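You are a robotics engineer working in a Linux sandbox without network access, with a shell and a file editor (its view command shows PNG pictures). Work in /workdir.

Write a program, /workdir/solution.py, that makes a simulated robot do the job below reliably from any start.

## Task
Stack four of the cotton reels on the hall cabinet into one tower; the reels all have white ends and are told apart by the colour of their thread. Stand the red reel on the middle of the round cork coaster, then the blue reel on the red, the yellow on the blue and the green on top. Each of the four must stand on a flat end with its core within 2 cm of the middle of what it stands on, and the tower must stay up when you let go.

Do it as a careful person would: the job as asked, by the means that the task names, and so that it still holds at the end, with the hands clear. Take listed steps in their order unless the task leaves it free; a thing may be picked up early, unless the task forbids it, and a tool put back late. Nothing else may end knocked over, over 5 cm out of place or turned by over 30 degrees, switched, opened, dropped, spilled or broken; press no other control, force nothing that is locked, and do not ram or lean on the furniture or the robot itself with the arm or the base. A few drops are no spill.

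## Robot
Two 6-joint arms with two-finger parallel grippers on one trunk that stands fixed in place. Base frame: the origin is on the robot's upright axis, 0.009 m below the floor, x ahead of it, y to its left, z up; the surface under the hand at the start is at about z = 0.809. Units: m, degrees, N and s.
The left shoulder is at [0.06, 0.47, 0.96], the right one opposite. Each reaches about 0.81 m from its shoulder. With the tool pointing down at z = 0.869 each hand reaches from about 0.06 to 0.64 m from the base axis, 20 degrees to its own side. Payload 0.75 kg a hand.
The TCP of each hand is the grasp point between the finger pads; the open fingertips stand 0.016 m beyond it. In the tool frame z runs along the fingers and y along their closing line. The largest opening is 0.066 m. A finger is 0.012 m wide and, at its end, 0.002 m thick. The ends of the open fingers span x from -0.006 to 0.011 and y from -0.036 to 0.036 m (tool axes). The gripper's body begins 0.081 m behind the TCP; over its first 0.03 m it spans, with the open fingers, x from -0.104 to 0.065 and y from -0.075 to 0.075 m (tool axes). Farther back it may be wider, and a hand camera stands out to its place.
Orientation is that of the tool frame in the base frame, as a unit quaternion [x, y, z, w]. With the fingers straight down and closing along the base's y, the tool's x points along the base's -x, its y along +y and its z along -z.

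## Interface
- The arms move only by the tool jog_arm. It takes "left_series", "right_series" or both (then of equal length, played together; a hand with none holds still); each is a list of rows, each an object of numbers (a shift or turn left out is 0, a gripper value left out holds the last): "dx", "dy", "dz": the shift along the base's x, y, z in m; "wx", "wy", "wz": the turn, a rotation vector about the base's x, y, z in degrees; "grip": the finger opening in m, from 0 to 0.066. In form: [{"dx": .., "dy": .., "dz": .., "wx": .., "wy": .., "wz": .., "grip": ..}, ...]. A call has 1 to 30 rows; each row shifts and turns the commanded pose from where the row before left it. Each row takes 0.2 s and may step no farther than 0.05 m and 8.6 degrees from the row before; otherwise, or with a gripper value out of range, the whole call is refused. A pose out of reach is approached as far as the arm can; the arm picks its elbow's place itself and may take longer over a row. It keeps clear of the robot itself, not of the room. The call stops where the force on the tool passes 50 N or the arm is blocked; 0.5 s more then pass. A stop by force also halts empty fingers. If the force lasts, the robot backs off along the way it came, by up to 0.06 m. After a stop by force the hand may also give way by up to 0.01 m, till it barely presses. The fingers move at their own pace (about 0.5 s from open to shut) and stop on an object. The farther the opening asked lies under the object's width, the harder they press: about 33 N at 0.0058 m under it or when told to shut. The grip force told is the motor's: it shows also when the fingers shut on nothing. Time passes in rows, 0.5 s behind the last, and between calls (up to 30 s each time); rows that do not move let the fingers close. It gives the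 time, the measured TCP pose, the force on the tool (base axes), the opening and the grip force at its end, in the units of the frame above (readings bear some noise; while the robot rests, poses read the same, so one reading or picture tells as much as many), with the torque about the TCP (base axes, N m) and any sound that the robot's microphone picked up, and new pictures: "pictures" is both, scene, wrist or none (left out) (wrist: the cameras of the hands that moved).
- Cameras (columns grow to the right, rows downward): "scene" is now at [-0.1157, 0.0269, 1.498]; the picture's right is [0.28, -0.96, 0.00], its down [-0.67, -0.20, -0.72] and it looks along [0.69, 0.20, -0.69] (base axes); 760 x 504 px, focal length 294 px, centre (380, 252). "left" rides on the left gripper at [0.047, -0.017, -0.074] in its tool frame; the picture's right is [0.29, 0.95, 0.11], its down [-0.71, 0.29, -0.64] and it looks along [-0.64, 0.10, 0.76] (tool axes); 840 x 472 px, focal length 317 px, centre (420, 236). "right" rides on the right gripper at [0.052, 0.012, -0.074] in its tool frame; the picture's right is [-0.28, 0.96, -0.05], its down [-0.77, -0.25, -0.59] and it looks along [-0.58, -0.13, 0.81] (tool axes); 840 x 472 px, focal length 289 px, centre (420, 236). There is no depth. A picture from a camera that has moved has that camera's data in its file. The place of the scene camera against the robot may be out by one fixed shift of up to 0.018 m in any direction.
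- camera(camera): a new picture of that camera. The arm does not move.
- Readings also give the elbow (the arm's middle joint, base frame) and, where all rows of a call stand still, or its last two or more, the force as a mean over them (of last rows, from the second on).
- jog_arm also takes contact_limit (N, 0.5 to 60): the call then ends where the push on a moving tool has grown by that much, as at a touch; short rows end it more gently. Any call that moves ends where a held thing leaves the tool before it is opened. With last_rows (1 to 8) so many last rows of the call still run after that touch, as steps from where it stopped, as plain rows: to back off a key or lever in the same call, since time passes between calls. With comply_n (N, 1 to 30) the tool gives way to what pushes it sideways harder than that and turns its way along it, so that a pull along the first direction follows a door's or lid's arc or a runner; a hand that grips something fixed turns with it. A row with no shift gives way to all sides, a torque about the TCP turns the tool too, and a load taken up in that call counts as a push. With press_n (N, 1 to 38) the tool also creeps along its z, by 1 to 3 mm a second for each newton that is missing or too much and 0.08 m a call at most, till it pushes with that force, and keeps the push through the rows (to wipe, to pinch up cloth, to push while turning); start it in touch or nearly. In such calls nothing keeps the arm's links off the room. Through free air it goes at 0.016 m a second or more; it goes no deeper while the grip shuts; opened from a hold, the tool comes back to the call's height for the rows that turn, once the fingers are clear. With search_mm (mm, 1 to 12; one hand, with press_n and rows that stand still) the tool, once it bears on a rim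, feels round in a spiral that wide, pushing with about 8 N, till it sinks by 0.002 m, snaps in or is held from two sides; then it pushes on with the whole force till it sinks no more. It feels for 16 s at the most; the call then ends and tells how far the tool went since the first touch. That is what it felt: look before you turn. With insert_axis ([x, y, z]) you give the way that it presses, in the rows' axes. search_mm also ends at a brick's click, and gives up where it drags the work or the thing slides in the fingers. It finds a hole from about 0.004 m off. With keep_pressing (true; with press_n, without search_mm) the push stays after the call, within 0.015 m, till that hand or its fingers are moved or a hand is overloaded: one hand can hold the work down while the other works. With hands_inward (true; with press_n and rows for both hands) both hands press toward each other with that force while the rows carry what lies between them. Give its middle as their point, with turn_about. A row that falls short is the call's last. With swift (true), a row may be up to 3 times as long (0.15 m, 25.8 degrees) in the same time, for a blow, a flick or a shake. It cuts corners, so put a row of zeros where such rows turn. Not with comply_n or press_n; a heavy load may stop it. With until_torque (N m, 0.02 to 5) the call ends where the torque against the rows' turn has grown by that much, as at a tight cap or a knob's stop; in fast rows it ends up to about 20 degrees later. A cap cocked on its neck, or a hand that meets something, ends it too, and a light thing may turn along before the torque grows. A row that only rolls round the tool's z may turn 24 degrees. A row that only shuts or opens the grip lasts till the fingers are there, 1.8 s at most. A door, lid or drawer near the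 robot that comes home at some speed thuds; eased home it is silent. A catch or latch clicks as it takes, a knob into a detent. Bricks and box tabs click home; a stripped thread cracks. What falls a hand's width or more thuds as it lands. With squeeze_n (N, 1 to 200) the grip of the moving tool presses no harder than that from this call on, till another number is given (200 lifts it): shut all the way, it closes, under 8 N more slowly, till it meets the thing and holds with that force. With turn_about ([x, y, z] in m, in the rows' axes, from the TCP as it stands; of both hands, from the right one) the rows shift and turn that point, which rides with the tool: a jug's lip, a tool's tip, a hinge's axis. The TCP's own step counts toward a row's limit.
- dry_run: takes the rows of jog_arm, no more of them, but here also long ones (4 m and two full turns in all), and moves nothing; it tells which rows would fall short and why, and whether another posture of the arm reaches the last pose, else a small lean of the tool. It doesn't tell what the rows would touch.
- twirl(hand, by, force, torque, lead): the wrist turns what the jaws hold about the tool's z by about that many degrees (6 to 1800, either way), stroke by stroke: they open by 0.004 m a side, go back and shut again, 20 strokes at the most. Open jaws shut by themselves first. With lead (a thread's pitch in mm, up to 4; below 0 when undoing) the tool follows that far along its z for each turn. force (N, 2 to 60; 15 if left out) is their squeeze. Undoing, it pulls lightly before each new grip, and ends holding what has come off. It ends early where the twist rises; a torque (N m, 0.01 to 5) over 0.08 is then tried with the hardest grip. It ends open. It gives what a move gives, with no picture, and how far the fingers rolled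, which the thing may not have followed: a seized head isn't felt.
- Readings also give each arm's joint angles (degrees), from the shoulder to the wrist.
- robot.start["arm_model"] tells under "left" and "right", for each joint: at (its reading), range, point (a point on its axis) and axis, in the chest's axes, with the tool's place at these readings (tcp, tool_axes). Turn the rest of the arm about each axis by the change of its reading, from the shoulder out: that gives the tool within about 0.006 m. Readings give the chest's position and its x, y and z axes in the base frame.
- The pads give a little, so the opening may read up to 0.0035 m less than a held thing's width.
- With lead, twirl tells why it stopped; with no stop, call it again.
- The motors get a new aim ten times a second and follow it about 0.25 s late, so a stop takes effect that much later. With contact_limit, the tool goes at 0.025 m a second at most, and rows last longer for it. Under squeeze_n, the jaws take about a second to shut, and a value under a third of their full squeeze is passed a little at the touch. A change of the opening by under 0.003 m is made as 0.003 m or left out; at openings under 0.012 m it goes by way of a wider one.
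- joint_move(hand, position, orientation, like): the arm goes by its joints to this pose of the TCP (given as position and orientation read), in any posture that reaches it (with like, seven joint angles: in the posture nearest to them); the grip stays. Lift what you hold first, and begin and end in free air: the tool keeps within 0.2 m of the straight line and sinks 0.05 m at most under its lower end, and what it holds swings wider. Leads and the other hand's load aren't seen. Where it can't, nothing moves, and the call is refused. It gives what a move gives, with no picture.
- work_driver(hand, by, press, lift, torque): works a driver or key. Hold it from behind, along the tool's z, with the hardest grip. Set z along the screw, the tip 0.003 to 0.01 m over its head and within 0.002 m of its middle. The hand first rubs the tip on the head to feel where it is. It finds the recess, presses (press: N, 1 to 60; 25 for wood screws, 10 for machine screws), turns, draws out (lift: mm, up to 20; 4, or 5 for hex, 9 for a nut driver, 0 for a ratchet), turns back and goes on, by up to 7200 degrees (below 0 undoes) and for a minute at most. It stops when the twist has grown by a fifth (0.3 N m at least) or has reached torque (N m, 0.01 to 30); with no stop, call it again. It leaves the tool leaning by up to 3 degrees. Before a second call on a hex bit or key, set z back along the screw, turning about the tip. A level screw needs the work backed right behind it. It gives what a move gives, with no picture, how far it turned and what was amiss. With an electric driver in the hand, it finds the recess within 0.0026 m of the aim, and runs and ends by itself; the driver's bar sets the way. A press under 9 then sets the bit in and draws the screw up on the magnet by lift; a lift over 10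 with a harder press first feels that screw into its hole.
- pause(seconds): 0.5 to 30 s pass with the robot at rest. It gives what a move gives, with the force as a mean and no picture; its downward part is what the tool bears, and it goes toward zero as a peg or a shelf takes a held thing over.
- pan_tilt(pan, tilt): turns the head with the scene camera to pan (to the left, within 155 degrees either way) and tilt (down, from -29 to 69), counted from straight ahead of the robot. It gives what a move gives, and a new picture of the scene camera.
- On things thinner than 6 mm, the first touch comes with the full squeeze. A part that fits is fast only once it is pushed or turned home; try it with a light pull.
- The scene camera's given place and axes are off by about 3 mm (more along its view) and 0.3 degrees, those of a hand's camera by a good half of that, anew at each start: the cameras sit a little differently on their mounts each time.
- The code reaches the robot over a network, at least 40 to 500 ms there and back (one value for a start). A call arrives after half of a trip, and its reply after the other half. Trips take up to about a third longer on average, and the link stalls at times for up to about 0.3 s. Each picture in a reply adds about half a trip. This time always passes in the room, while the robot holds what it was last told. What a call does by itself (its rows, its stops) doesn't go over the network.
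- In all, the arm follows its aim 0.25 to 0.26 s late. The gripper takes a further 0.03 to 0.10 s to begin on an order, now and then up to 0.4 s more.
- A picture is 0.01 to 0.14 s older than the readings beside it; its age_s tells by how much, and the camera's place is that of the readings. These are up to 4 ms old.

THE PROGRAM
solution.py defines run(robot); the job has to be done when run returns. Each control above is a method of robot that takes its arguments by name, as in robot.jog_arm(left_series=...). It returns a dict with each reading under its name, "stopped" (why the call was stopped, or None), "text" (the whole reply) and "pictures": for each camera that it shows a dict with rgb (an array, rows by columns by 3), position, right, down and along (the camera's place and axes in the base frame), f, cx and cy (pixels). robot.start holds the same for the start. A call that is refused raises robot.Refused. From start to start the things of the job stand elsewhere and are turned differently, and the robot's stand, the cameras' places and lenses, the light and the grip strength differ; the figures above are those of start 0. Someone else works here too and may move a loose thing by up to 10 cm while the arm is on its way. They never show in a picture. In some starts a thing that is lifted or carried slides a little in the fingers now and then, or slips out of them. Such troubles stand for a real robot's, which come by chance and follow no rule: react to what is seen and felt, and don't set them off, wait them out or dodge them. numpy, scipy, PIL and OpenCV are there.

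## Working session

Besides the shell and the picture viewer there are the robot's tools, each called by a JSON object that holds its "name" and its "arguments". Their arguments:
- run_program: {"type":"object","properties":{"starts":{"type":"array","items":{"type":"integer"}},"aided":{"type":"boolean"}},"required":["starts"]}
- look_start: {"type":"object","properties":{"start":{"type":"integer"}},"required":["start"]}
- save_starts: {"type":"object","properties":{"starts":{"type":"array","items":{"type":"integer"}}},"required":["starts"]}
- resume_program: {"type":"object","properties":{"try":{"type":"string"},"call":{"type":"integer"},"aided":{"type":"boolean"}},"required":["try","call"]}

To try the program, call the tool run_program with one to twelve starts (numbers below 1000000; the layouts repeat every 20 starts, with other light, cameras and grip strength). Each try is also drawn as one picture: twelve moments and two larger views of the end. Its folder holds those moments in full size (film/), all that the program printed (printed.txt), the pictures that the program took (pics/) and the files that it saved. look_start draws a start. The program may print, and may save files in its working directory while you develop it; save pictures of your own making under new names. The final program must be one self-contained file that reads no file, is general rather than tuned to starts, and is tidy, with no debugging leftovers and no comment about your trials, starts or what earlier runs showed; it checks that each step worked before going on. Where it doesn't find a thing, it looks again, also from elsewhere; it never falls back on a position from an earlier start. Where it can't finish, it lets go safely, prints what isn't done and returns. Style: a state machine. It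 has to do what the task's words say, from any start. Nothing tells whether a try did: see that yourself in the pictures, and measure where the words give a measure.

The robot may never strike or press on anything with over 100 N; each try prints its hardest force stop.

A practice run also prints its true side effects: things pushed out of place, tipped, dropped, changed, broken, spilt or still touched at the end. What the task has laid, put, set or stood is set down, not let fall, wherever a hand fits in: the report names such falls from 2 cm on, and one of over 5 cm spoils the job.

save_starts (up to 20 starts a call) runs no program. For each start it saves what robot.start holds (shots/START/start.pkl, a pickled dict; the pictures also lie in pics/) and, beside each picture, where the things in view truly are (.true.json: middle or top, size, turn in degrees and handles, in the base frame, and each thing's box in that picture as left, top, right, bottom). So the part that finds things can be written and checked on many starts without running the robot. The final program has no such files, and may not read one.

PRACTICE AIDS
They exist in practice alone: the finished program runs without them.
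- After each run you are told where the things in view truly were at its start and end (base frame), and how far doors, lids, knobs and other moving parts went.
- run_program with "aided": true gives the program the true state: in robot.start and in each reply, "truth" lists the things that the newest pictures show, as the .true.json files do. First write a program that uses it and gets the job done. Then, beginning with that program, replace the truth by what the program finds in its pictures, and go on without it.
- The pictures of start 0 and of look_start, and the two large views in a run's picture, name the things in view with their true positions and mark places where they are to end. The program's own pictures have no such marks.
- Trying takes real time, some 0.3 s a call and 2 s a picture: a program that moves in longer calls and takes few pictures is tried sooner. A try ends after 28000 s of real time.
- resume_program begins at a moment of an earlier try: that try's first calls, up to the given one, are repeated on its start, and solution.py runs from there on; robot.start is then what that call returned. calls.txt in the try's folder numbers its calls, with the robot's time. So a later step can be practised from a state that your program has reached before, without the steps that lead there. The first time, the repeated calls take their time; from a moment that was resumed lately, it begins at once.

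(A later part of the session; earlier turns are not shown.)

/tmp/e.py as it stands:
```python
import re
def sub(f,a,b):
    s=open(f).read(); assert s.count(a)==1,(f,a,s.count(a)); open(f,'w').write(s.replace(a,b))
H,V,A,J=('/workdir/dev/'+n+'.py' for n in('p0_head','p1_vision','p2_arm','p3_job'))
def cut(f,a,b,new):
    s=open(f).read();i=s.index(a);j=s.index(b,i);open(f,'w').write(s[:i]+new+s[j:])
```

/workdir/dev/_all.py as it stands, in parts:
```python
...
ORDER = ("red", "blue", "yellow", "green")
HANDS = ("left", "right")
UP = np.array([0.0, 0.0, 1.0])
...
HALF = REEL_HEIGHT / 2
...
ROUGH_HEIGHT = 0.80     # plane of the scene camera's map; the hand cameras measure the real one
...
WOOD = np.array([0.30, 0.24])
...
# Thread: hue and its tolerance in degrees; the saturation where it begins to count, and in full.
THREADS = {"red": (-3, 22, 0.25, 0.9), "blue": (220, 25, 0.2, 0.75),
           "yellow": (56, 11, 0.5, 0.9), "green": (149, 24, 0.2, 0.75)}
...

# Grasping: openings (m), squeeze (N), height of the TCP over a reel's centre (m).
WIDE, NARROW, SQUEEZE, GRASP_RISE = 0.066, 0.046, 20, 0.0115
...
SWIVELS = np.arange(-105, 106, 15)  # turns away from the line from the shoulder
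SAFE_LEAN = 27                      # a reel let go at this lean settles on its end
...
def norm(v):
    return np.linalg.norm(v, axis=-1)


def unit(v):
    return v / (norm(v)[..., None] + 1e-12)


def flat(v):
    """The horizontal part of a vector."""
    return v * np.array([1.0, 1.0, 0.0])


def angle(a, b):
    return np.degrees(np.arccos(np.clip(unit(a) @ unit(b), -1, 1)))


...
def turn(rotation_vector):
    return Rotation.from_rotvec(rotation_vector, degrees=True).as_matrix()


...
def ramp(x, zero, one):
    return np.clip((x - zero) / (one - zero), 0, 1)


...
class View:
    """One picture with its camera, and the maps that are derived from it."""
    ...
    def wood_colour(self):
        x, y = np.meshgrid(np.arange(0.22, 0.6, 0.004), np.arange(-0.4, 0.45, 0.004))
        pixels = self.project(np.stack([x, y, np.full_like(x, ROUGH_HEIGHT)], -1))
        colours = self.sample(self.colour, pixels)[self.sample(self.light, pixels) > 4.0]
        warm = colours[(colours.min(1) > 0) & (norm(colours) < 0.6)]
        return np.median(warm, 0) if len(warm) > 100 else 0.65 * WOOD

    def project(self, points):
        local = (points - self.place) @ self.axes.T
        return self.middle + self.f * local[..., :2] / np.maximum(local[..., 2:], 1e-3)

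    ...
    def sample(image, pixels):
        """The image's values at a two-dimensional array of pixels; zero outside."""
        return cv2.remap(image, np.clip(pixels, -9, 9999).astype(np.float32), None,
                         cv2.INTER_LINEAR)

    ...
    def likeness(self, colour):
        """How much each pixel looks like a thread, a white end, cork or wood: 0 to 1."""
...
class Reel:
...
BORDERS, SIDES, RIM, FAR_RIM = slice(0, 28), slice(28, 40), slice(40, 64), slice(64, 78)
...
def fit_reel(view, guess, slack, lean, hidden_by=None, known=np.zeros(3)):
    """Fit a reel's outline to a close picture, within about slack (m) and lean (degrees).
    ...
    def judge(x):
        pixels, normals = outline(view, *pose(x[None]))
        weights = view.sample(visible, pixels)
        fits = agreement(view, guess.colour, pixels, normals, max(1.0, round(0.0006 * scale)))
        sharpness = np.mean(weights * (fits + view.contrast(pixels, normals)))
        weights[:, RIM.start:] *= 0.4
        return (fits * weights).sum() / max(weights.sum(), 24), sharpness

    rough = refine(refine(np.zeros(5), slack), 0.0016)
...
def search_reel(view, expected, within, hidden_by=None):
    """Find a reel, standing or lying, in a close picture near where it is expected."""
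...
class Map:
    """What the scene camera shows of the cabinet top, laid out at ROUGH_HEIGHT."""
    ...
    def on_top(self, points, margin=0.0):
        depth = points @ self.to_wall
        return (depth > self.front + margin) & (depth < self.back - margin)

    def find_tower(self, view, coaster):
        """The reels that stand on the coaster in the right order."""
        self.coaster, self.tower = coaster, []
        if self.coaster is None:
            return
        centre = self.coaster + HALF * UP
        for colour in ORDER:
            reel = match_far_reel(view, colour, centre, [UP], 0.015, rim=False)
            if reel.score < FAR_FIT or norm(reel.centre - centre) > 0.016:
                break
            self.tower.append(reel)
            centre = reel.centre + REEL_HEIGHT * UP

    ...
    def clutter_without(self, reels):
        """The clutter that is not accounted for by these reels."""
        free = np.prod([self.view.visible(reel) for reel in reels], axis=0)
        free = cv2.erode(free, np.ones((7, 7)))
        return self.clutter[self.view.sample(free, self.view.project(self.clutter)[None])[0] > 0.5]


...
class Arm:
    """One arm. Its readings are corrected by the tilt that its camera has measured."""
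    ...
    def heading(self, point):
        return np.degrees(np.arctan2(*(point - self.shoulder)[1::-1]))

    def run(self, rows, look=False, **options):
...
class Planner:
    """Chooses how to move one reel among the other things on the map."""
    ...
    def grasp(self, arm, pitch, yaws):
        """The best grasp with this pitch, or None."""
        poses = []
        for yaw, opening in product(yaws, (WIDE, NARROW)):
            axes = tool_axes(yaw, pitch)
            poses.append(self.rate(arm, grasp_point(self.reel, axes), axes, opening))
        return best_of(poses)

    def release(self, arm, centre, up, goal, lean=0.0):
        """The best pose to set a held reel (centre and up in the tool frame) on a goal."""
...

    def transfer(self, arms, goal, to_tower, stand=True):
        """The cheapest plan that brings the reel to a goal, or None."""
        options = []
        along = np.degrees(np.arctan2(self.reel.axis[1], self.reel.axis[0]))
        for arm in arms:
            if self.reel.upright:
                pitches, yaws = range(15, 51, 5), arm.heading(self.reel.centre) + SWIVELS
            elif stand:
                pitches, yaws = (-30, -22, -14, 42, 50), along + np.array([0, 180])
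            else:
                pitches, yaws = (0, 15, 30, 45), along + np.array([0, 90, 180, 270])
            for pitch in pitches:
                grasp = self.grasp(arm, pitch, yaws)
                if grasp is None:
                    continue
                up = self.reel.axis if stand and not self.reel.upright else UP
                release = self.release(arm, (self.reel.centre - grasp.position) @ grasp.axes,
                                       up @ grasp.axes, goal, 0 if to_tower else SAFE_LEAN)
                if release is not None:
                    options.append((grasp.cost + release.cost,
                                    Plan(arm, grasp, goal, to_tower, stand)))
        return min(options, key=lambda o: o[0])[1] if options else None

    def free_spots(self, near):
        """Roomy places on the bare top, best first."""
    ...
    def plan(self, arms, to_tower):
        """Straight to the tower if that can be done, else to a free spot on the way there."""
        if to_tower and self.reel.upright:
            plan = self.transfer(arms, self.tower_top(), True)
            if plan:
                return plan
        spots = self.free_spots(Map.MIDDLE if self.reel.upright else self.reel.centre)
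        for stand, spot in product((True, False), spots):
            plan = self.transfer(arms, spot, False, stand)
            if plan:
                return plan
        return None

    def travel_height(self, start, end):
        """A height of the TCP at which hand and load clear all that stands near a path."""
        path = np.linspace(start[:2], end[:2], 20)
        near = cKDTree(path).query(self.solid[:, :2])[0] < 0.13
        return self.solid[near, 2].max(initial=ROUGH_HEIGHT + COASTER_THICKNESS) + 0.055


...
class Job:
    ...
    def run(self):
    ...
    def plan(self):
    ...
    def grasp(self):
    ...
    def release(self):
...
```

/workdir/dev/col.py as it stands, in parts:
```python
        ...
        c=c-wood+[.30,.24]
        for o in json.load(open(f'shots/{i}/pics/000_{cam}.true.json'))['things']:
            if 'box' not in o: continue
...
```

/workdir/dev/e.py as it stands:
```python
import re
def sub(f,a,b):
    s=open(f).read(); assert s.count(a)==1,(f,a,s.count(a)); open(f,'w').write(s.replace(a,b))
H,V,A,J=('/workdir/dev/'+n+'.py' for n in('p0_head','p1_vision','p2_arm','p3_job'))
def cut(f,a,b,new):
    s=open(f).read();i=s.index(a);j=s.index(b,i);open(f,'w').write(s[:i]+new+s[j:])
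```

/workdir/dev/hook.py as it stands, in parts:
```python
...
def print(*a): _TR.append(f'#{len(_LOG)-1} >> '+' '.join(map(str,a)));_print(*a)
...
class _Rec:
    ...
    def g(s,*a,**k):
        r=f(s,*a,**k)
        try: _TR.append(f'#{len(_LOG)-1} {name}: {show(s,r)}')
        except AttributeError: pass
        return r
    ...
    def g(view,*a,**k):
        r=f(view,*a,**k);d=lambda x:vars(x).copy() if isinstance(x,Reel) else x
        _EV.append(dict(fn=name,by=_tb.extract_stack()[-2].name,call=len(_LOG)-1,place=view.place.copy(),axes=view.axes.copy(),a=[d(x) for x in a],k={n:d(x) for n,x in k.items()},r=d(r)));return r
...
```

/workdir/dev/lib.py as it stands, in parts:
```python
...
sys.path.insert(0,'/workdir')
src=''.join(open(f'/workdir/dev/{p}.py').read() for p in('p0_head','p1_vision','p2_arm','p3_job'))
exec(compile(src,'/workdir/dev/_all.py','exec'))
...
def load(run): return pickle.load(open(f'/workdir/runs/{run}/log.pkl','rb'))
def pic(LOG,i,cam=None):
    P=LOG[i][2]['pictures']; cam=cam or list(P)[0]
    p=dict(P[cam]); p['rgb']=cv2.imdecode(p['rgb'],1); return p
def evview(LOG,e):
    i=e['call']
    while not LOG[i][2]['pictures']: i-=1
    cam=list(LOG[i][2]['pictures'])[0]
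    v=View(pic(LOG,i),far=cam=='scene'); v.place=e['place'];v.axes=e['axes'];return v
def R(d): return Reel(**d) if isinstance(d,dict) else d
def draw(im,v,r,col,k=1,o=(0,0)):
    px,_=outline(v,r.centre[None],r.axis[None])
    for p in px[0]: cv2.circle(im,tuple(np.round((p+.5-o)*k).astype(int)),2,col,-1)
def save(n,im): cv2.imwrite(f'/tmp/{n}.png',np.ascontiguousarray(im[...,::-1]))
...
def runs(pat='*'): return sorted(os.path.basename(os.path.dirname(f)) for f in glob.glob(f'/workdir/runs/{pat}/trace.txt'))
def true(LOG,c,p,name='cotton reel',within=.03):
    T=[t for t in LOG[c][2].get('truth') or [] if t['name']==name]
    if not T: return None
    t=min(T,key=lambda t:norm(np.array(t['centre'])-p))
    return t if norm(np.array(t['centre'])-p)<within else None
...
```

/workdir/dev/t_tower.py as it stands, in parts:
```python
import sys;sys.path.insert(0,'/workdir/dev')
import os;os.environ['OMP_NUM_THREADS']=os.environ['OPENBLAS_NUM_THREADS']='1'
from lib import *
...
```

{"name": "save_starts", "arguments": {"starts": [340,341,342,343,344,345,346,347,348,349,350,351,352,353,354,355,356,357,358,359]}}

```text
shots/340: start.pkl, pics/000_scene.true.json, pics/000_right.true.json, pics/000_left.true.json
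shots/341: start.pkl, pics/000_scene.true.json, pics/000_right.true.json, pics/000_left.true.json
shots/342: start.pkl, pics/000_scene.true.json, pics/000_right.true.json, pics/000_left.true.json
shots/343: start.pkl, pics/000_scene.true.json, pics/000_right.true.json, pics/000_left.true.json
shots/344: start.pkl, pics/000_scene.true.json, pics/000_right.true.json, pics/000_left.true.json
shots/345: start.pkl, pics/000_scene.true.json, pics/000_right.true.json, pics/000_left.true.json
shots/346: start.pkl, pics/000_scene.true.json, pics/000_right.true.json, pics/000_left.true.json
shots/347: start.pkl, pics/000_scene.true.json, pics/000_right.true.json, pics/000_left.true.json
shots/348: start.pkl, pics/000_scene.true.json, pics/000_right.true.json, pics/000_left.true.json
shots/349: start.pkl, pics/000_scene.true.json, pics/000_right.true.json, pics/000_left.true.json
shots/350: start.pkl, pics/000_scene.true.json, pics/000_right.true.json, pics/000_left.true.json
shots/351: start.pkl, pics/000_scene.true.json, pics/000_right.true.json, pics/000_left.true.json
shots/352: start.pkl, pics/000_scene.true.json, pics/000_right.true.json, pics/000_left.true.json
shots/353: start.pkl, pics/000_scene.true.json, pics/000_right.true.json, pics/000_left.true.json
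shots/354: start.pkl, pics/000_scene.true.json, pics/000_right.true.json, pics/000_left.true.json
shots/355: start.pkl, pics/000_scene.true.json, pics/000_right.true.json, pics/000_left.true.json
shots/356: start.pkl, pics/000_scene.true.json, pics/000_right.true.json, pics/000_left.true.json
shots/357: start.pkl, pics/000_scene.true.json, pics/000_right.true.json, pics/000_left.true.json
shots/358: start.pkl, pics/000_scene.true.json, pics/000_right.true.json, pics/000_left.true.json
shots/359: start.pkl, pics/000_scene.true.json, pics/000_right.true.json, pics/000_left.true.json
```

```bash
cd /workdir && cat dev/t_map2.py; ls shots | tr '\n' ' '; ls shots/300 shots/300/pics; python -c "
import json;d=json.load(open('shots/300/pics/000_scene.true.json'));print(json.dumps(d)[:1200])"
```

```text
import pickle,time,sys,json
exec(open('dev/p0_head.py').read()+open('dev/p1_vision.py').read())
for i in range(20):
    s=pickle.load(open(f'shots/{i}/start.pkl','rb'));T=json.load(open(f'shots/{i}/pics/000_scene.true.json'))['things']
    t0=time.time();m=Map(View(s['pictures']['scene'],True))
    co=np.array([t['centre'] for t in T if t['name']=='coaster'][0])+[0,0,.003];rs=[np.array(t['centre']) for t in T if t['name']=='cotton reel']
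    sh=co-m.coaster if m.coaster is not None else np.zeros(3)
    print(i,'%.3f %.3f'%(m.back,m.back-m.front),(sh*1e3).round().astype(int),'%.2f %.2f'%find_coaster.last,len(m.tower),'|'.join(' '.join('%.2f%s/%d'%(r.score,'' if r.upright else 'L',1e3*norm(r.centre+sh-rs[k])) for r in m.candidates[c]) for k,c in enumerate(ORDER) if c in m.candidates),len(m.clutter),'%.1fs'%(time.time()-t0))
0 1 10 11 12 13 14 15 16 17 18 19 2 3 300 301 302 303 304 305 306 307 308 309 310 311 312 313 314 315 316 317 318 319 320 321 322 323 324 325 326 327 328 329 330 331 332 333 334 335 336 337 338 339 340 341 342 343 344 345 346 347 348 349 350 351 352 353 354 355 356 357 358 359 4 5 6 7 8 9 shots/300:
pics
start.pkl

shots/300/pics:
000_left.json
000_left.png
000_left.true.json
000_right.json
000_right.png
000_right.true.json
000_scene.json
000_scene.png
000_scene.true.json
{"time_s": 0.0, "things": [{"name": "cotton reel", "centre": [0.319, -0.101, 0.824], "size": [0.03, 0.03, 0.03], "yaw": -82.0, "tilt": 0, "foot_top_z": [0.809, 0.839], "box": [386, 313, 398, 329]}, {"name": "coaster", "centre": [0.417, 0.074, 0.812], "size": [0.1, 0.1, 0.006], "yaw": 86.0, "tilt": 0, "foot_top_z": [0.809, 0.815], "box": [304, 286, 341, 317]}, {"name": "cotton reel", "centre": [0.373, -0.043, 0.824], "size": [0.03, 0.03, 0.03], "yaw": 151.0, "tilt": 0, "foot_top_z": [0.809, 0.839], "box": [361, 298, 373, 314]}, {"name": "cotton reel", "centre": [0.293, 0.155, 0.824], "size": [0.03, 0.03, 0.03], "yaw": -167.0, "tilt": 0, "foot_top_z": [0.809, 0.839], "box": [281, 334, 296, 352]}, {"name": "cotton reel", "centre": [0.52, 0.19, 0.824], "size": [0.03, 0.03, 0.03], "yaw": -76.0, "tilt": 0, "foot_top_z": [0.809, 0.839], "box": [276, 268, 288, 282]}, {"name": "key bowl", "centre": [0.403, -0.278, 0.824], "size":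 [0.16, 0.12, 0.03], "yaw": 83.0, "tilt": 0, "foot_top_z": [0.809, 0.839], "box": [419, 268, 484, 308]}, {"name": "cotton reel", "centre": [0.352, 0.298, 0.824], "size": [0.03, 0.03, 0.03], "yaw": 86.0, "tilt": 0, "foot_top_z": [0.809, 0.839], "box": [223, 321, 240,
```

```bash
cd /workdir && cat > dev/t_map2.py <<'E'
import sys,json;sys.path.insert(0,'/workdir/dev')
import os;os.environ['OMP_NUM_THREADS']=os.environ['OPENBLAS_NUM_THREADS']='1'
from lib import *
from multiprocessing import Pool
cv2.setNumThreads(1)
def one(i):
    s=pickle.load(open(f'shots/{i}/start.pkl','rb'));T=json.load(open(f'shots/{i}/pics/000_scene.true.json'))['things']
    v=View(s['pictures']['scene'],True);m=Map(v)
    co=np.array([t['centre'] for t in T if t['name']=='coaster'][0])+[0,0,.003];rs=[np.array(t['centre']) for t in T if t['name']=='cotton reel']
    sh=co-m.coaster if m.coaster is not None else np.zeros(3)
    bad=m.coaster is None or norm(sh)>.035 or m.tower or not .3<m.back-m.front<.37
    crops=[]
    for k,c in enumerate(ORDER):
        cs=m.candidates.get(c,[])
        if not cs or norm(cs[0].centre+sh-rs[k])>.012 or not cs[0].upright or (len(cs)>1 and cs[0].score-cs[1].score<.1) or cs[0].score<.42:
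            bad=True
            for p in [rs[k]-sh]+[r.centre for r in cs if norm(r.centre+sh-rs[k])>.012][:1]:
                p=v.project(p).astype(int);im=cv2.resize(np.asarray(s['pictures']['scene']['rgb'])[p[1]-20:p[1]+20,p[0]-20:p[0]+20],None,fx=4,fy=4,interpolation=cv2.INTER_NEAREST)
                cv2.putText(im,f'{i} {c}',(2,12),0,.45,(255,255,255));crops.append(im)
    return bad,' '.join(map(str,(i,'%.3f %.3f'%(m.back,m.back-m.front),(sh*1e3).round().astype(int),len(m.tower),'|'.join(' '.join('%.2f%s/%d'%(r.score,'' if r.upright else 'L',1e3*norm(r.centre+sh-rs[k])) for r in m.candidates[c][:3]) for k,c in enumerate(ORDER) if c in m.candidates),len(m.clutter)))),crops
with Pool(2) as p: O=p.map(one,sorted(map(int,os.listdir('shots'))))
for b,l,_ in O:
    if b: print(l)
ims=sum((o[2] for o in O),[])[:70]
if ims:
    ims+=[0*ims[0]]*(-len(ims)%10);save('a',np.vstack([np.hstack(ims[i:i+10]) for i in range(0,len(ims),10)]))
print(sum(bool(o[0]) for o in O),'of',len(O))
E
python dev/t_map2.py
```

```text
333 0.614 0.320 [  2 -11   6] 0 0.75/2 0.35L/466|0.56/4 0.49L/487 0.43L/198|0.76/0 0.37/288 0.35L/244|0.75/2 2286
334 0.606 0.324 [-11 -11   7] 0 0.71/3 0.36L/522|0.59/4|0.79/3| 1512
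353 0.612 0.320 [ 2 -4  6] 0 0.68/2 0.39L/470|0.46L/3 0.34L/160 0.33L/248|0.64/0 0.35/292|0.67/3 2408
3 of 80
```

View /tmp/a.png

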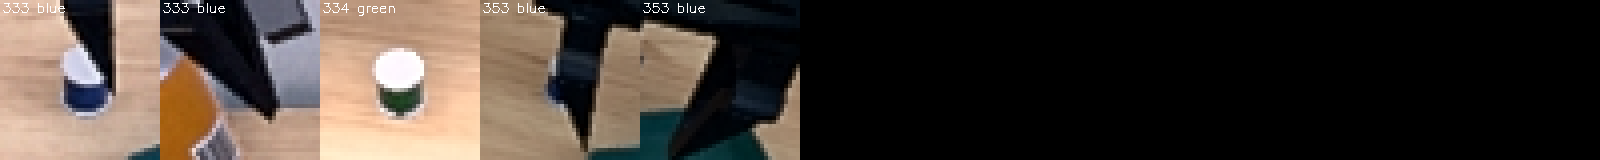

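View /workdir/shots/334/pics/000_scene.png

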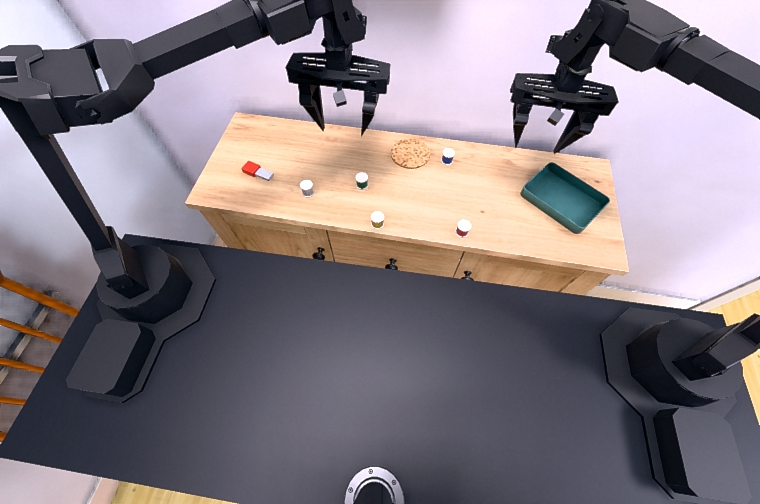

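```bash
cd /workdir && sed -i "s/if t\['name'\]!='cotton reel' or rs/if t['name']!='cotton reel' or 'box' not in t or t['centre'] not in rs or rs/" dev/t_hue.py && python dev/t_hue.py; cat > /tmp/a.py <<'E'
import sys;sys.path.insert(0,'/workdir/dev')
from lib import *
s=pickle.load(open('shots/334/start.pkl','rb'));v=View(s['pictures']['scene'],True)
print(s['pictures']['scene']['rgb'][181:188,362]);print(v.hue[180:189,356:369].round());print(v.saturation[180:189,356:369].round(2)); print(s['pictures']['scene']['rgb'][190:215:5,420])
E
python /tmp/a.py
```

```text
far red 80 (-3, 22, 0.25, 0.9) hue [(-18.0, 356), (-18.0, 347), (-18.0, 353)] -6.0 [(3.0, 12), (4.0, 300), (7.0, 311)] sat [(0.61, 301), (0.73, 13), (0.81, 333)] like [(1.0, 0), (1.0, 1), (1.0, 2)]
far blue 79 (220, 25, 0.2, 0.75) hue [(204.0, 356), (206.0, 347), (207.0, 318)] 216.0 [(228.0, 348), (230.0, 319), (231.0, 334)] sat [(0.61, 334), (0.62, 340), (0.64, 335)] like [(1.0, 0), (1.0, 1), (1.0, 2)]
far yellow 80 (56, 11, 0.5, 0.9) hue [(46.0, 18), (47.0, 11), (47.0, 330)] 51.0 [(53.0, 345), (53.0, 357), (54.0, 359)] sat [(0.61, 317), (0.69, 353), (0.7, 306)] like [(1.0, 0), (1.0, 1), (1.0, 2)]
far green 77 (149, 24, 0.2, 0.75) hue [(115.0, 334), (137.0, 309), (137.0, 330)] 155.0 [(168.0, 332), (168.0, 0), (172.0, 300)] sat [(0.28, 15), (0.43, 328), (0.44, 16)] like [(0.0, 334), (0.46, 15), (0.64, 300)]
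hand red 48 (-3, 22, 0.25, 0.9) hue [(-21.0, 302), (-14.0, 345), (-11.0, 4)] 1.0 [(13.0, 311), (20.0, 306), (25.0, 300)] sat [(0.66, 326), (0.68, 3), (0.73, 342)] like [(0.03, 300), (0.55, 306), (0.63, 326)]
hand blue 85 (220, 25, 0.2, 0.75) hue [(203.0, 356), (203.0, 5), (204.0, 309)] 214.0 [(227.0, 312), (231.0, 312), (235.0, 317)] sat [(0.56, 3), (0.58, 343), (0.58, 6)] like [(0.66, 3), (0.68, 343), (0.7, 6)]
hand yellow 42 (56, 11, 0.5, 0.9) hue [(44.0, 6), (45.0, 333), (48.0, 16)] 53.0 [(56.0, 17), (56.0, 305), (57.0, 357)] sat [(0.69, 16), (0.74, 6), (0.79, 325)] like [(0.3, 6), (0.46, 16), (0.49, 333)]
hand green 70 (149, 24, 0.2, 0.75) hue [(112.0, 323), (139.0, 319), (140.0, 335)] 156.0 [(165.0, 0), (167.0, 5), (167.0, 354)] sat [(0.59, 323), (0.61, 19), (0.69, 305)] like [(0.0, 323), (0.75, 19), (0.89, 305)]
[[255 255 255]
 [166 167 158]
 [ 53  69  48]
 [ 36  66  36]
 [ 35  70  38]
 [ 31  61  34]
 [ 32  49  32]]
[[ 38.  64.  66.  63.  59.  57.  59.  63.  66.  55.  49.  38.  36.]
 [ 36.  43.  56.  67.  67.  67.  67.  67.  64.  58.  48.  40.  37.]
 [ 38.  44.  63.  67.  64.  64.  68.  75.  86.  92.  68.  46.  39.]
 [ 39.  51.  78.  89.  87.  90.  96. 106. 113. 112.  86.  49.  39.]
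 [ 39.  56.  87. 100. 103. 111. 113. 118. 119. 117.  91.  49.  38.]
 [ 38.  50.  90. 104. 109. 115. 118. 119. 121. 118.  88.  44.  36.]
 [ 36.  45.  69.  98. 110. 115. 119. 121. 123. 107.  59.  41.  34.]
 [ 36.  49.  49.  67.  91. 106. 109. 106.  96.  62.  43.  35.  33.]
 [ 35.  36.  37.  45.  51.  56.  57.  54.  47.  39.  35.  35.  34.]]
[[0.21 0.1  0.09 0.09 0.08 0.08 0.09 0.09 0.09 0.09 0.12 0.26 0.35]
 [0.32 0.18 0.12 0.09 0.09 0.09 0.09 0.09 0.1  0.1  0.18 0.28 0.35]
 [0.34 0.34 0.19 0.16 0.14 0.14 0.14 0.14 0.16 0.19 0.21 0.26 0.32]
 [0.32 0.37 0.35 0.41 0.33 0.32 0.34 0.38 0.42 0.32 0.22 0.21 0.28]
 [0.28 0.32 0.36 0.5  0.62 0.66 0.57 0.58 0.48 0.34 0.2  0.19 0.25]
 [0.24 0.23 0.34 0.46 0.61 0.65 0.62 0.6  0.47 0.33 0.17 0.18 0.26]
 [0.26 0.18 0.19 0.37 0.54 0.57 0.58 0.55 0.41 0.18 0.12 0.17 0.3 ]
 [0.31 0.16 0.14 0.15 0.21 0.41 0.4  0.25 0.15 0.11 0.15 0.24 0.37]
 [0.39 0.3  0.22 0.16 0.15 0.21 0.2  0.13 0.13 0.16 0.24 0.33 0.42]]
[[255 233 200]
 [255 224 189]
 [254 223 188]
 [255 231 200]
 [255 235 206]]
```

```bash
cd /workdir && cat > /tmp/a.py <<'E'
import sys,json;sys.path.insert(0,'/workdir/dev')
from lib import *
ims=[]
for i,k in((323,3),(300,0),(306,0),(302,0),(6,2),(333,2),(16,2)):
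    s=pickle.load(open(f'shots/{i}/start.pkl','rb'))
    rs=[t['centre'] for t in json.load(open(f'shots/{i}/pics/000_scene.true.json'))['things'] if t['name']=='cotton reel']
    for cam in('left','right'):
        for t in json.load(open(f'shots/{i}/pics/000_{cam}.true.json'))['things']:
            if t['centre']==rs[k] and 'box' in t:
                l,tp,r,b=t['box'];x,y=np.clip((l+r)//2,50,790),np.clip((tp+b)//2,50,420)
                im=cv2.resize(s['pictures'][cam]['rgb'][y-50:y+50,x-50:x+50],None,fx=2,fy=2);cv2.putText(im,f'{i} {cam}',(2,12),0,.45,(255,255,255));ims.append(im)
ims+=[0*ims[0]]*(-len(ims)%6);save('a',np.vstack([np.hstack(ims[i:i+6]) for i in range(0,len(ims),6)]))
E
python /tmp/a.py; for c in red blue yellow green; do echo $c sight: $(grep -h "sight: .* $c " runs/01[01]*/trace.txt | grep -o " s0\.[0-9]*" | sort | head -5 | tr -d '\n'); done; echo standing $(grep -h see_standing runs/01[01]*/trace.txt | grep -o " s0\.[0-9]*" | sort | head -8 | tr -d '\n'); echo held $(grep -h see_held runs/01[01]*/trace.txt | grep -o " s0\.[0-9]*" | sort | head -8 | tr -d '\n')
```

```text
red sight: s0.68 s0.68 s0.68 s0.69 s0.70
blue sight: s0.58 s0.59 s0.61 s0.63 s0.63
yellow sight: s0.61 s0.64 s0.64 s0.66 s0.67
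green sight: s0.47 s0.49 s0.51 s0.51 s0.54
standing s0.50 s0.51 s0.51 s0.52 s0.53 s0.54 s0.55 s0.56
held s0.44 s0.45 s0.46 s0.47 s0.47 s0.48 s0.49 s0.49
```

View /tmp/a.png

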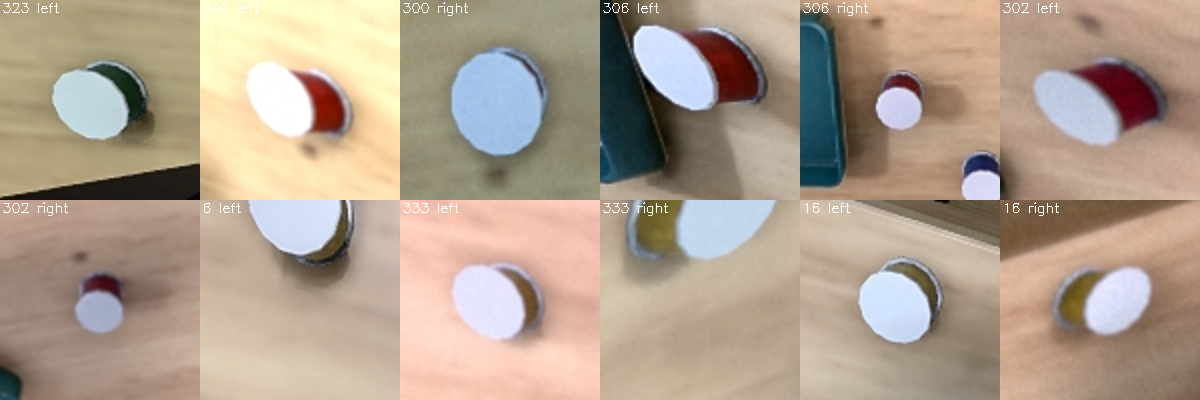

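```bash
cd /workdir && cat > /tmp/ed.py <<'E'
from e import *
cut(H,'THREADS = {','# Grasping','''THREADS = {"red": (-3, 25, 0.25, 0.9), "blue": (219, 27, 0.2, 0.75),
           "yellow": (56, 12, 0.5, 0.9), "green": (140, 38, 0.2, 0.75)}
# Least scores of a reel's outline in the scene camera: on the tower, and anywhere else.
TOWER_FIT, FAR_FIT = 0.19, 0.3
# The same in a hand camera: fair, and beyond doubt.
FAIR_FIT, GOOD_FIT = 0.33, 0.55

''')
sub(V,"if reel.score < FAR_FIT or norm","if reel.score < TOWER_FIT or norm")
cut(V,"        colours = self.sample(self.colour, pixels)[","    def project",'''        colours, peaks = self.sample(self.colour, pixels), self.sample(self.rgb.max(2), pixels)
        warm = (colours.min(2) > 0) & (norm(colours) < 0.6) & (peaks > 55)
        unclipped = warm & (peaks < 252)
        if unclipped.sum() > 0.2 * warm.sum():
            warm = unclipped
        return np.median(colours[warm], 0) if warm.sum() > 100 else 0.65 * WOOD

''')
E
cd /tmp && python ed.py && cd /workdir && python dev/t_hue.py && python dev/t_map2.py && python dev/t_tower.py '01[01]*' && cat > /tmp/b.py <<'E'
import sys,json;sys.path.insert(0,'/workdir/dev')
from lib import *
O=[]
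for i in sorted(map(int,os.listdir('shots'))):
    s=pickle.load(open(f'shots/{i}/start.pkl','rb'))
    for cam in('left','right','scene'):
        v=View(s['pictures'][cam],cam=='scene');w=v.likeness('wood')>.8
        rgb=s['pictures'][cam]['rgb'].astype(np.float32);g=rgb.mean(2)
        O.append((i,cam,np.median(v.rgb[w].mean(1)),(v.rgb[w].max(1)>252).mean(),*v.wood_colour(),np.median(abs(g-cv2.GaussianBlur(g,(0,0),1))[w])/np.median(g[w])))
for j,n in enumerate(('bright','clip','c0','c1','noise')):
    o=sorted(O,key=lambda x:x[j+2]);print(n,[(x[0],x[1],round(float(x[j+2]),3)) for x in o[:4]+o[-5:]])
E
python /tmp/b.py
```

```text
far red 80 (-3, 25, 0.25, 0.9) hue [(-18.0, 356), (-18.0, 347), (-18.0, 353)] -6.0 [(3.0, 12), (4.0, 300), (7.0, 311)] sat [(0.61, 301), (0.73, 13), (0.81, 333)] like [(1.0, 0), (1.0, 1), (1.0, 2)]
far blue 79 (219, 27, 0.2, 0.75) hue [(204.0, 356), (206.0, 347), (207.0, 318)] 216.0 [(227.0, 334), (228.0, 348), (230.0, 319)] sat [(0.62, 340), (0.64, 335), (0.65, 319)] like [(1.0, 0), (1.0, 1), (1.0, 2)]
far yellow 80 (56, 12, 0.5, 0.9) hue [(46.0, 18), (47.0, 11), (47.0, 330)] 51.0 [(53.0, 345), (53.0, 357), (54.0, 359)] sat [(0.61, 317), (0.69, 353), (0.69, 326)] like [(1.0, 0), (1.0, 1), (1.0, 2)]
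far green 77 (140, 38, 0.2, 0.75) hue [(120.0, 334), (137.0, 309), (137.0, 330)] 155.0 [(168.0, 332), (168.0, 0), (172.0, 300)] sat [(0.31, 15), (0.43, 328), (0.44, 16)] like [(0.46, 15), (0.89, 300), (0.93, 16)]
hand red 47 (-3, 25, 0.25, 0.9) hue [(-21.0, 302), (-14.0, 345), (-11.0, 4)] 1.0 [(13.0, 311), (20.0, 306), (25.0, 300)] sat [(0.65, 326), (0.68, 3), (0.74, 323)] like [(0.34, 300), (0.62, 326), (0.66, 3)]
hand blue 85 (219, 27, 0.2, 0.75) hue [(203.0, 356), (203.0, 5), (204.0, 309)] 214.0 [(227.0, 312), (231.0, 312), (235.0, 317)] sat [(0.56, 3), (0.58, 343), (0.58, 6)] like [(0.66, 3), (0.68, 343), (0.7, 6)]
hand yellow 42 (56, 12, 0.5, 0.9) hue [(44.0, 6), (45.0, 333), (48.0, 16)] 53.0 [(56.0, 17), (56.0, 305), (57.0, 357)] sat [(0.69, 16), (0.74, 6), (0.79, 325)] like [(0.4, 6), (0.47, 16), (0.61, 333)]
hand green 70 (140, 38, 0.2, 0.75) hue [(112.0, 323), (139.0, 319), (140.0, 335)] 156.0 [(165.0, 0), (167.0, 5), (167.0, 354)] sat [(0.59, 323), (0.61, 19), (0.69, 305)] like [(0.67, 323), (0.75, 19), (0.89, 305)]
333 0.614 0.320 [  2 -11   6] 0 0.75/2 0.32L/465|0.56/4 0.49L/487 0.43L/198|0.76/0 0.37/288 0.35L/244|0.76/1 2286
353 0.612 0.320 [ 2 -4  6] 0 0.69/2 0.37L/470|0.46L/3 0.34L/159 0.33L/248|0.64/0 0.35/292|0.67/3 2408
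2 of 80
red present [(0.55, 'start41', 94), (0.55, 'start41', 120), (0.57, 'start41', 64)] absent [(0.01, 'start19', 4), (0.02, 'start19', 12), (0.02, 'start83', 4)]
blue present [(0.38, 'start41', 94), (0.38, 'start41', 120), (0.45, 'start41', 64)] absent [(0.06, 'start41', 33), (0.08, 'start211', 30), (0.08, 'start234', 30)]
yellow present [(0.48, 'start211', 116), (0.5, 'start9', 118), (0.54, 'start9', 146)] absent [(0.07, 'start9', 59), (0.1, 'start15', 58), (0.11, 'start234', 62)]
green present [(0.37, 'start41', 120), (0.51, 'start167', 112), (0.52, 'start16', 124)] absent [(0.07, 'start258', 86), (0.09, 'start9', 88), (0.1, 'start125', 87)]
red_loose present [(0.63, 'start41', 4), (0.64, 'start15', 4), (0.67, 'start188', 3)] absent [(0.47, 'start211', 3), (0.48, 'start15', 4), (0.52, 'start41', 4)]
blue_loose present [(0.58, 'start41', 4), (0.58, 'start41', 33), (0.66, 'start15', 4)] absent [(0.49, 'start234', 3), (0.53, 'start20', 33), (0.55, 'start20', 4)]
yellow_loose present [(0.36, 'start10', 75), (0.37, 'start10', 81), (0.42, 'start10', 87)] absent [(0.42, 'start20', 33), (0.42, 'start9', 31), (0.44, 'start104', 4)]
green_loose present [(0.57, 'start41', 64), (0.57, 'start41', 94), (0.58, 'start41', 4)] absent [(0.31, 'start12', 34)]
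bright [(353, 'scene', 106.118), (316, 'scene', 107.89), (314, 'right', 108.162), (356, 'right', 108.759), (334, 'scene', 201.853), (340, 'right', 201.861), (358, 'scene', 204.463), (326, 'scene', 205.037), (340, 'left', 209.887)]
clip [(0, 'left', 0.0), (0, 'right', 0.0), (0, 'scene', 0.0), (1, 'left', 0.0), (327, 'right', 0.276), (340, 'right', 0.283), (326, 'left', 0.411), (334, 'scene', 0.441), (340, 'left', 0.451)]
c0 [(356, 'scene', 0.291), (358, 'right', 0.291), (356, 'right', 0.293), (336, 'scene', 0.293), (334, 'left', 0.3), (18, 'scene', 0.3), (339, 'scene', 0.3), (354, 'scene', 0.301), (305, 'left', 0.302)]
c1 [(358, 'right', 0.234), (356, 'scene', 0.235), (318, 'left', 0.235), (356, 'right', 0.235), (18, 'scene', 0.24), (334, 'left', 0.24), (339, 'scene', 0.24), (354, 'scene', 0.241), (305, 'left', 0.242)]
noise [(348, 'right', 0.002), (304, 'left', 0.002), (319, 'right', 0.003), (355, 'right', 0.003), (4, 'scene', 0.019), (314, 'scene', 0.019), (349, 'scene', 0.019), (316, 'scene', 0.02), (0, 'scene', 0.022)]
```

```bash
cd /workdir && cat > /tmp/ed.py <<'E'
from e import *
sub(A,'''            elif stand:
                pitches, yaws = (-30, -22, -14, 42, 50), along + np.array([0, 180])
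            else:
                pitches, yaws = (0, 15, 30, 45), along + np.array([0, 90, 180, 270])
''','''            elif stand:     # from beyond it, then the hand tips forward and raises it
                pitches, yaws = (-30, -22, -14), along + np.array([0, 180])
            else:
                pitches, yaws = (-15, 0, 15, 28), along + np.array([0, 90, 180, 270])
''')
E
cd /tmp && python ed.py && cd /workdir && cat > dev/t_lying.py <<'E'
import sys;sys.path.insert(0,'/workdir/dev')
import os;os.environ['OMP_NUM_THREADS']=os.environ['OPENBLAS_NUM_THREADS']='1'
from lib import *
import re,time,types
from multiprocessing import Pool
cv2.setNumThreads(1)
def one(run):
    LOG,EV=load(run);rng=np.random.default_rng(int(run[9:]));out=[]
    st=dict(LOG[0][2]);st['pictures']={c:pic(LOG,0,c) for c in st['pictures']}
    arms=[Arm(types.SimpleNamespace(start=st),s) for s in HANDS]
    for c in [i for i,l in enumerate(LOG) if l[0]=='pan_tilt'][:4]:
        M=Map(View(pic(LOG,c),far=True));n=len(M.tower)
        loose={k:v[0] for k,v in M.candidates.items()};r0=loose[ORDER[n]];others=M.tower+[r for r in loose.values() if r is not r0]
        M.clutter=M.clutter_without([r0])
        for k in range(2):
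            while True:
                p=np.array([rng.uniform(.2,.65),rng.uniform(-.2,.3),ROUGH_HEIGHT+HALF])
                if M.on_top(p,.015) and norm(flat(M.clutter-p)).min()>.02 and norm(flat(M.coaster-p))>.04: break
            a=rng.uniform(0,180);r=Reel(r0.colour,p,turn(UP*a)[:,0] if sys.argv[2]=='lying' else UP);steps=[];t0=time.time()
            for j in range(5):
                P=Planner(M,r,others,n);pl=P.plan(arms,True)
                if pl is None: steps.append('NONE');break
                if pl.to_tower: steps.append('tower');break
                g=pl.grasp;cen=(r.centre-g.position)@g.axes;ax=r.axis@g.axes
                d=P.release(pl.arm,cen,ax if pl.stand else UP@g.axes,pl.goal,SAFE_LEAN)
                steps.append(f"{'stand' if pl.stand else 'shift'}({angle(d.axes@ax*np.sign((d.axes@ax)[2]),UP):.0f})")
                r=Reel(r.colour,pl.goal+HALF*UP,UP if pl.stand else unit(flat(d.axes@ax)))
            out.append((steps,f'{run} n{n} {p[:2]} wall {M.back-p@M.to_wall:.3f} room {norm(flat(M.clutter-p)).min():.3f} a{a:.0f} {time.time()-t0:.0f}s'))
    return out
with Pool(2) as p: O=sum(p.map(one,runs(sys.argv[1])),[])
from collections import Counter
print(Counter(' '.join(o[0]) for o in O))
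for s,l in O:
    if s[-1]!='tower': print(s,l)
E
python dev/t_lying.py '011*' lying;python dev/t_lying.py '011*' standing
```

```text
Counter({'stand(10) tower': 57, 'stand(18) tower': 13, 'NONE': 11, 'stand(26) tower': 6, 'shift(90) stand(10) tower': 4, 'shift(90) stand(26) tower': 3, 'shift(90) shift(90) shift(90) shift(90) shift(90)': 2})
['NONE'] 011_start104 n0 [0.5392 0.1676] wall 0.032 room 0.083 a74 0s
['NONE'] 011_start104 n3 [ 0.5443 -0.0108] wall 0.018 room 0.029 a53 0s
['NONE'] 011_start125 n0 [0.5833 0.0468] wall 0.030 room 0.181 a70 0s
['shift(90)', 'shift(90)', 'shift(90)', 'shift(90)', 'shift(90)'] 011_start125 n0 [0.5511 0.1932] wall 0.066 room 0.085 a157 1s
['NONE'] 011_start125 n3 [0.585  0.0936] wall 0.030 room 0.059 a163 0s
['NONE'] 011_start146 n1 [0.4818 0.1055] wall 0.062 room 0.040 a60 0s
['NONE'] 011_start188 n0 [0.5258 0.0168] wall 0.032 room 0.162 a123 0s
['NONE'] 011_start20 n2 [ 0.566  -0.1975] wall 0.015 room 0.061 a59 0s
['NONE'] 011_start211 n1 [ 0.5052 -0.1216] wall 0.039 room 0.102 a95 0s
['NONE'] 011_start234 n0 [0.5602 0.0254] wall 0.029 room 0.099 a51 0s
['shift(90)', 'shift(90)', 'shift(90)', 'shift(90)', 'shift(90)'] 011_start234 n3 [0.503 0.266] wall 0.092 room 0.115 a160 1s
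['NONE'] 011_start62 n2 [0.5743 0.1189] wall 0.030 room 0.088 a153 0s
['NONE'] 011_start62 n3 [0.4804 0.0189] wall 0.121 room 0.032 a34 0s
Counter({'tower': 94, 'NONE': 2})
['NONE'] 011_start104 n3 [ 0.5443 -0.0108] wall 0.018 room 0.029 a53 2s
['NONE'] 011_start20 n2 [ 0.566  -0.1975] wall 0.015 room 0.061 a59 9s
```

```bash
cd /workdir && cat > /tmp/ed.py <<'E'
from e import *
cut(A,'''        along = np.degrees(np.arctan2(self.reel.axis[1]''','''                grasp = self.grasp(arm, pitch, yaws)''','''        for arm in arms:
            for pitch, yaws in self.approaches(arm, stand):
''')
sub(A,'''    def transfer(self''','''    def approaches(self, arm, stand):
        """The pitches at which the reel may be grasped, each with its yaws."""
        if self.reel.upright:
            return [(pitch, arm.heading(self.reel.centre) + SWIVELS) for pitch in range(15, 51, 5)]
        by_thread = np.degrees(np.arctan2(*self.reel.axis[1::-1])) + np.array([0, 180])
        if stand:       # from beyond it, so that the hand can tip forward and raise it
            return [(pitch, by_thread) for pitch in (-30, -22, -14)]
        return ([(pitch, by_thread) for pitch in (-15, 0, 15, 28)]
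                + [(pitch, by_thread + 90) for pitch in (0, 15, 30, 40, 50)])

    def transfer(self''')
cut(A,'''        spots = self.free_spots(Map.MIDDLE if''','''    def travel_height''','''        for stand in (True, False):
            near = self.reel.centre if stand and not self.reel.upright else Map.MIDDLE
            for spot in self.free_spots(near):
                plan = self.transfer(arms, spot, False, stand)
                if plan:
                    return plan
        return None

''')
E
cd /tmp && python ed.py && cd /workdir && python dev/t_lying.py '011*' lying; cat > dev/t_false.py <<'E'
import sys,json;sys.path.insert(0,'/workdir/dev')
import os;os.environ['OMP_NUM_THREADS']=os.environ['OPENBLAS_NUM_THREADS']='1'
from lib import *
from multiprocessing import Pool
cv2.setNumThreads(1)
def one(run):
    LOG,EV=load(run);out=[]
    c0=[i for i,l in enumerate(LOG) if l[0]=='pan_tilt'][0];M=Map(View(pic(LOG,c0),far=True))
    F=[r for cs in M.candidates.values() for r in cs[1:] if r.score>.38]
    for f in F:
        best=None
        cs=[c for c in range(c0+1,len(LOG)) if LOG[c][0]=='jog_arm' and LOG[c][2]['pictures']]
        def d(c):
            p=list(LOG[c][2]['pictures'].values())[0];l=np.array([p[k] for k in('right','down','along')])@(f.centre-p['position'])
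            return norm(l) if l[2]>0 and abs(l[0]/l[2])<1.1 and -.65<l[1]/l[2]<-.2 else 9
        for c in sorted(cs,key=d)[:6:2]:
            if d(c)>.3: continue
            v=View(pic(LOG,c));r=search_reel(v,f,.045)
            if r and (best is None or r.score>best[0]):
                im=pic(LOG,c)['rgb'].copy();draw(im,v,r,(0,255,255));x,y=np.clip(v.project(r.centre),75,[765,397]).astype(int);im=im[y-75:y+75,x-75:x+75].copy();cv2.putText(im,f'{r.colour} {r.score:.2f}',(2,14),0,.5,(0,0,0));best=(r.score,im)
        out.append((run,f.colour,round(f.score,2),f.centre[:2].round(2),min(map(d,cs)),best))
    return out
with Pool(2) as p: O=sum(p.map(one,runs(sys.argv[1])),[])
for o in O: print(*o[:4],'%.2f'%o[4],o[5] and round(o[5][0],2))
ims=[o[5][1] for o in O if o[5]];ims+=[0*ims[0]]*(-len(ims)%8);save('a',np.vstack([np.hstack(ims[i:i+8]) for i in range(0,len(ims),8)]))
E
python dev/t_false.py '01[01]*'
```

```text
Counter({'stand(10) tower': 57, 'stand(18) tower': 13, 'shift(90) stand(10) tower': 11, 'stand(26) tower': 6, 'NONE': 6, 'shift(90) shift(90) stand(10) tower': 2, 'shift(90) stand(18) tower': 1})
['NONE'] 011_start104 n3 [ 0.5443 -0.0108] wall 0.018 room 0.029 a53 0s
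['NONE'] 011_start125 n3 [0.585  0.0936] wall 0.030 room 0.059 a163 0s
['NONE'] 011_start146 n1 [0.4818 0.1055] wall 0.062 room 0.040 a60 0s
['NONE'] 011_start20 n2 [ 0.566  -0.1975] wall 0.015 room 0.061 a59 1s
['NONE'] 011_start62 n2 [0.5743 0.1189] wall 0.030 room 0.088 a153 0s
['NONE'] 011_start62 n3 [0.4804 0.0189] wall 0.121 room 0.032 a34 0s
010_start12 blue 0.48 [ 0.55 -0.45] 9.00 None
010_start13 blue 0.41 [ 0.59 -0.59] 9.00 None
010_start15 red 0.48 [0.43 0.33] 0.21 0.35
010_start15 red 0.38 [0.65 0.46] 9.00 None
010_start15 blue 0.42 [ 0.55 -0.51] 9.00 None
010_start15 yellow 0.41 [0.4  0.33] 0.19 None
010_start16 blue 0.4 [ 0.52 -0.51] 9.00 None
010_start17 red 0.38 [0.38 0.41] 9.00 None
010_start17 blue 0.39 [ 0.54 -0.48] 9.00 None
010_start19 red 0.46 [0.36 0.42] 9.00 None
010_start19 blue 0.42 [ 0.55 -0.51] 0.60 None
011_start104 red 0.4 [ 0.53 -0.52] 9.00 None
011_start104 yellow 0.44 [ 0.33 -0.15] 0.12 0.41
011_start125 blue 0.42 [ 0.57 -0.59] 9.00 None
011_start167 blue 0.46 [ 0.57 -0.52] 9.00 None
011_start167 blue 0.4 [ 0.55 -0.47] 0.63 None
011_start20 red 0.44 [0.43 0.41] 0.47 None
011_start20 blue 0.55 [0.63 0.46] 9.00 None
011_start20 yellow 0.41 [0.4  0.41] 0.46 None
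011_start211 red 0.47 [0.4  0.31] 9.00 None
011_start211 blue 0.48 [ 0.51 -0.52] 9.00 None
011_start234 blue 0.49 [0.61 0.45] 9.00 None
011_start234 blue 0.47 [ 0.52 -0.53] 0.64 None
011_start234 blue 0.38 [ 0.54 -0.52] 0.63 None
011_start258 blue 0.41 [0.64 0.5 ] 9.00 None
011_start41 red 0.52 [0.35 0.43] 9.00 None
011_start41 blue 0.41 [ 0.57 -0.54] 9.00 None
011_start83 red 0.43 [0.48 0.53] 9.00 None
```

View /tmp/a.png

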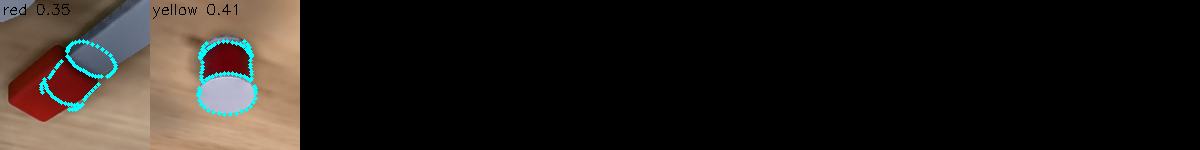

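```bash
cd /workdir && cat > /tmp/ed.py <<'E'
from e import *
sub(V,'''        return (fits * weights).sum() / max(weights.sum(), 24), sharpness
''','''        near, far = np.split(pixels[:, BORDERS], 2, axis=1)
        dye = view.sample(view.likeness(guess.colour), (near + far[:, ::-1]) / 2).mean()
        return ramp(dye, 0.03, 0.2) * (fits * weights).sum() / max(weights.sum(), 24), sharpness
''')
E
cd /tmp && python ed.py && cd /workdir && cat > dev/t_scores.py <<'E'
import sys,json;sys.path.insert(0,'/workdir/dev')
import os;os.environ['OMP_NUM_THREADS']=os.environ['OPENBLAS_NUM_THREADS']='1'
from lib import *
from multiprocessing import Pool
cv2.setNumThreads(1)
def one(run):
    LOG,EV=load(run);out=[]
    for i,e in enumerate(EV):
        if e['by'] in('sight','carry','check') or (e['by'] in('see_rest','see_standing','track_held_reel') and e['call']%3==0):
            if e['fn']=='find_coaster' or not e['r'] or e['r']['score']<.3: continue
            v=evview(LOG,e);h=[R(a) for a in e['a'][1:] if isinstance(a,dict)]
            r=fit_reel(v,R(e['r']),.003,2,*h);out.append((e['by'],r.colour,round(float(r.score),2),run[9:],e['call']))
    return out
with Pool(2) as p: O=sum(p.map(one,runs(sys.argv[1])),[])
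for k in sorted({o[:2] for o in O}):
    a=sorted(o[2:] for o in O if o[:2]==k);print(*k,len(a),a[:3],a[len(a)//2][0])
E
python dev/t_scores.py '01[01]*'
```

```text
carry blue 21 [(0.44, '13', 71), (0.47, '10', 119), (0.47, '10', 147)] 0.54
carry red 20 [(0.5, '211', 41), (0.59, '17', 46), (0.62, '146', 45)] 0.72
carry yellow 21 [(0.31, '9', 100), (0.42, '234', 100), (0.42, '41', 105)] 0.54
check blue 20 [(0.57, '211', 57), (0.59, '13', 56), (0.59, '19', 65)] 0.67
check green 20 [(0.48, '13', 109), (0.49, '41', 116), (0.52, '104', 105)] 0.57
check red 20 [(0.75, '19', 38), (0.76, '211', 26), (0.81, '62', 30)] 0.85
check yellow 21 [(0.55, '20', 82), (0.59, '62', 87), (0.6, '13', 83)] 0.66
see_rest blue 42 [(0.38, '10', 120), (0.38, '10', 123), (0.4, '10', 126)] 0.57
see_rest red 38 [(0.63, '20', 45), (0.63, '258', 42), (0.65, '146', 48)] 0.79
see_rest yellow 46 [(0.38, '83', 102), (0.42, '104', 96), (0.44, '41', 108)] 0.61
see_standing blue 26 [(0.62, '19', 48), (0.63, '167', 36), (0.63, '211', 36)] 0.72
see_standing green 27 [(0.55, '13', 90), (0.61, '9', 123), (0.64, '9', 93)] 0.73
see_standing red 23 [(0.7, '13', 6), (0.75, '146', 9), (0.76, '20', 9)] 0.87
see_standing yellow 30 [(0.68, '62', 66), (0.7, '13', 63), (0.77, '104', 60)] 0.87
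sight blue 24 [(0.58, '13', 36), (0.59, '146', 36), (0.61, '17', 37)] 0.68
sight green 27 [(0.5, '13', 89), (0.51, '9', 121), (0.53, '9', 120)] 0.65
sight red 38 [(0.68, '13', 5), (0.68, '62', 9), (0.69, '146', 7)] 0.8
sight yellow 25 [(0.63, '10', 138), (0.64, '13', 62), (0.64, '17', 67)] 0.75
track_held_reel blue 120 [(0.3, '104', 39), (0.33, '41', 45), (0.33, '83', 39)] 0.63
track_held_reel green 134 [(0.25, '146', 99), (0.28, '41', 102), (0.29, '19', 108)] 0.58
track_held_reel red 134 [(0.0, '12', 18), (0.0, '62', 15), (0.0, '62', 15)] 0.7
track_held_reel yellow 146 [(0.0, '188', 75), (0.25, '146', 72), (0.25, '41', 72)] 0.65
```

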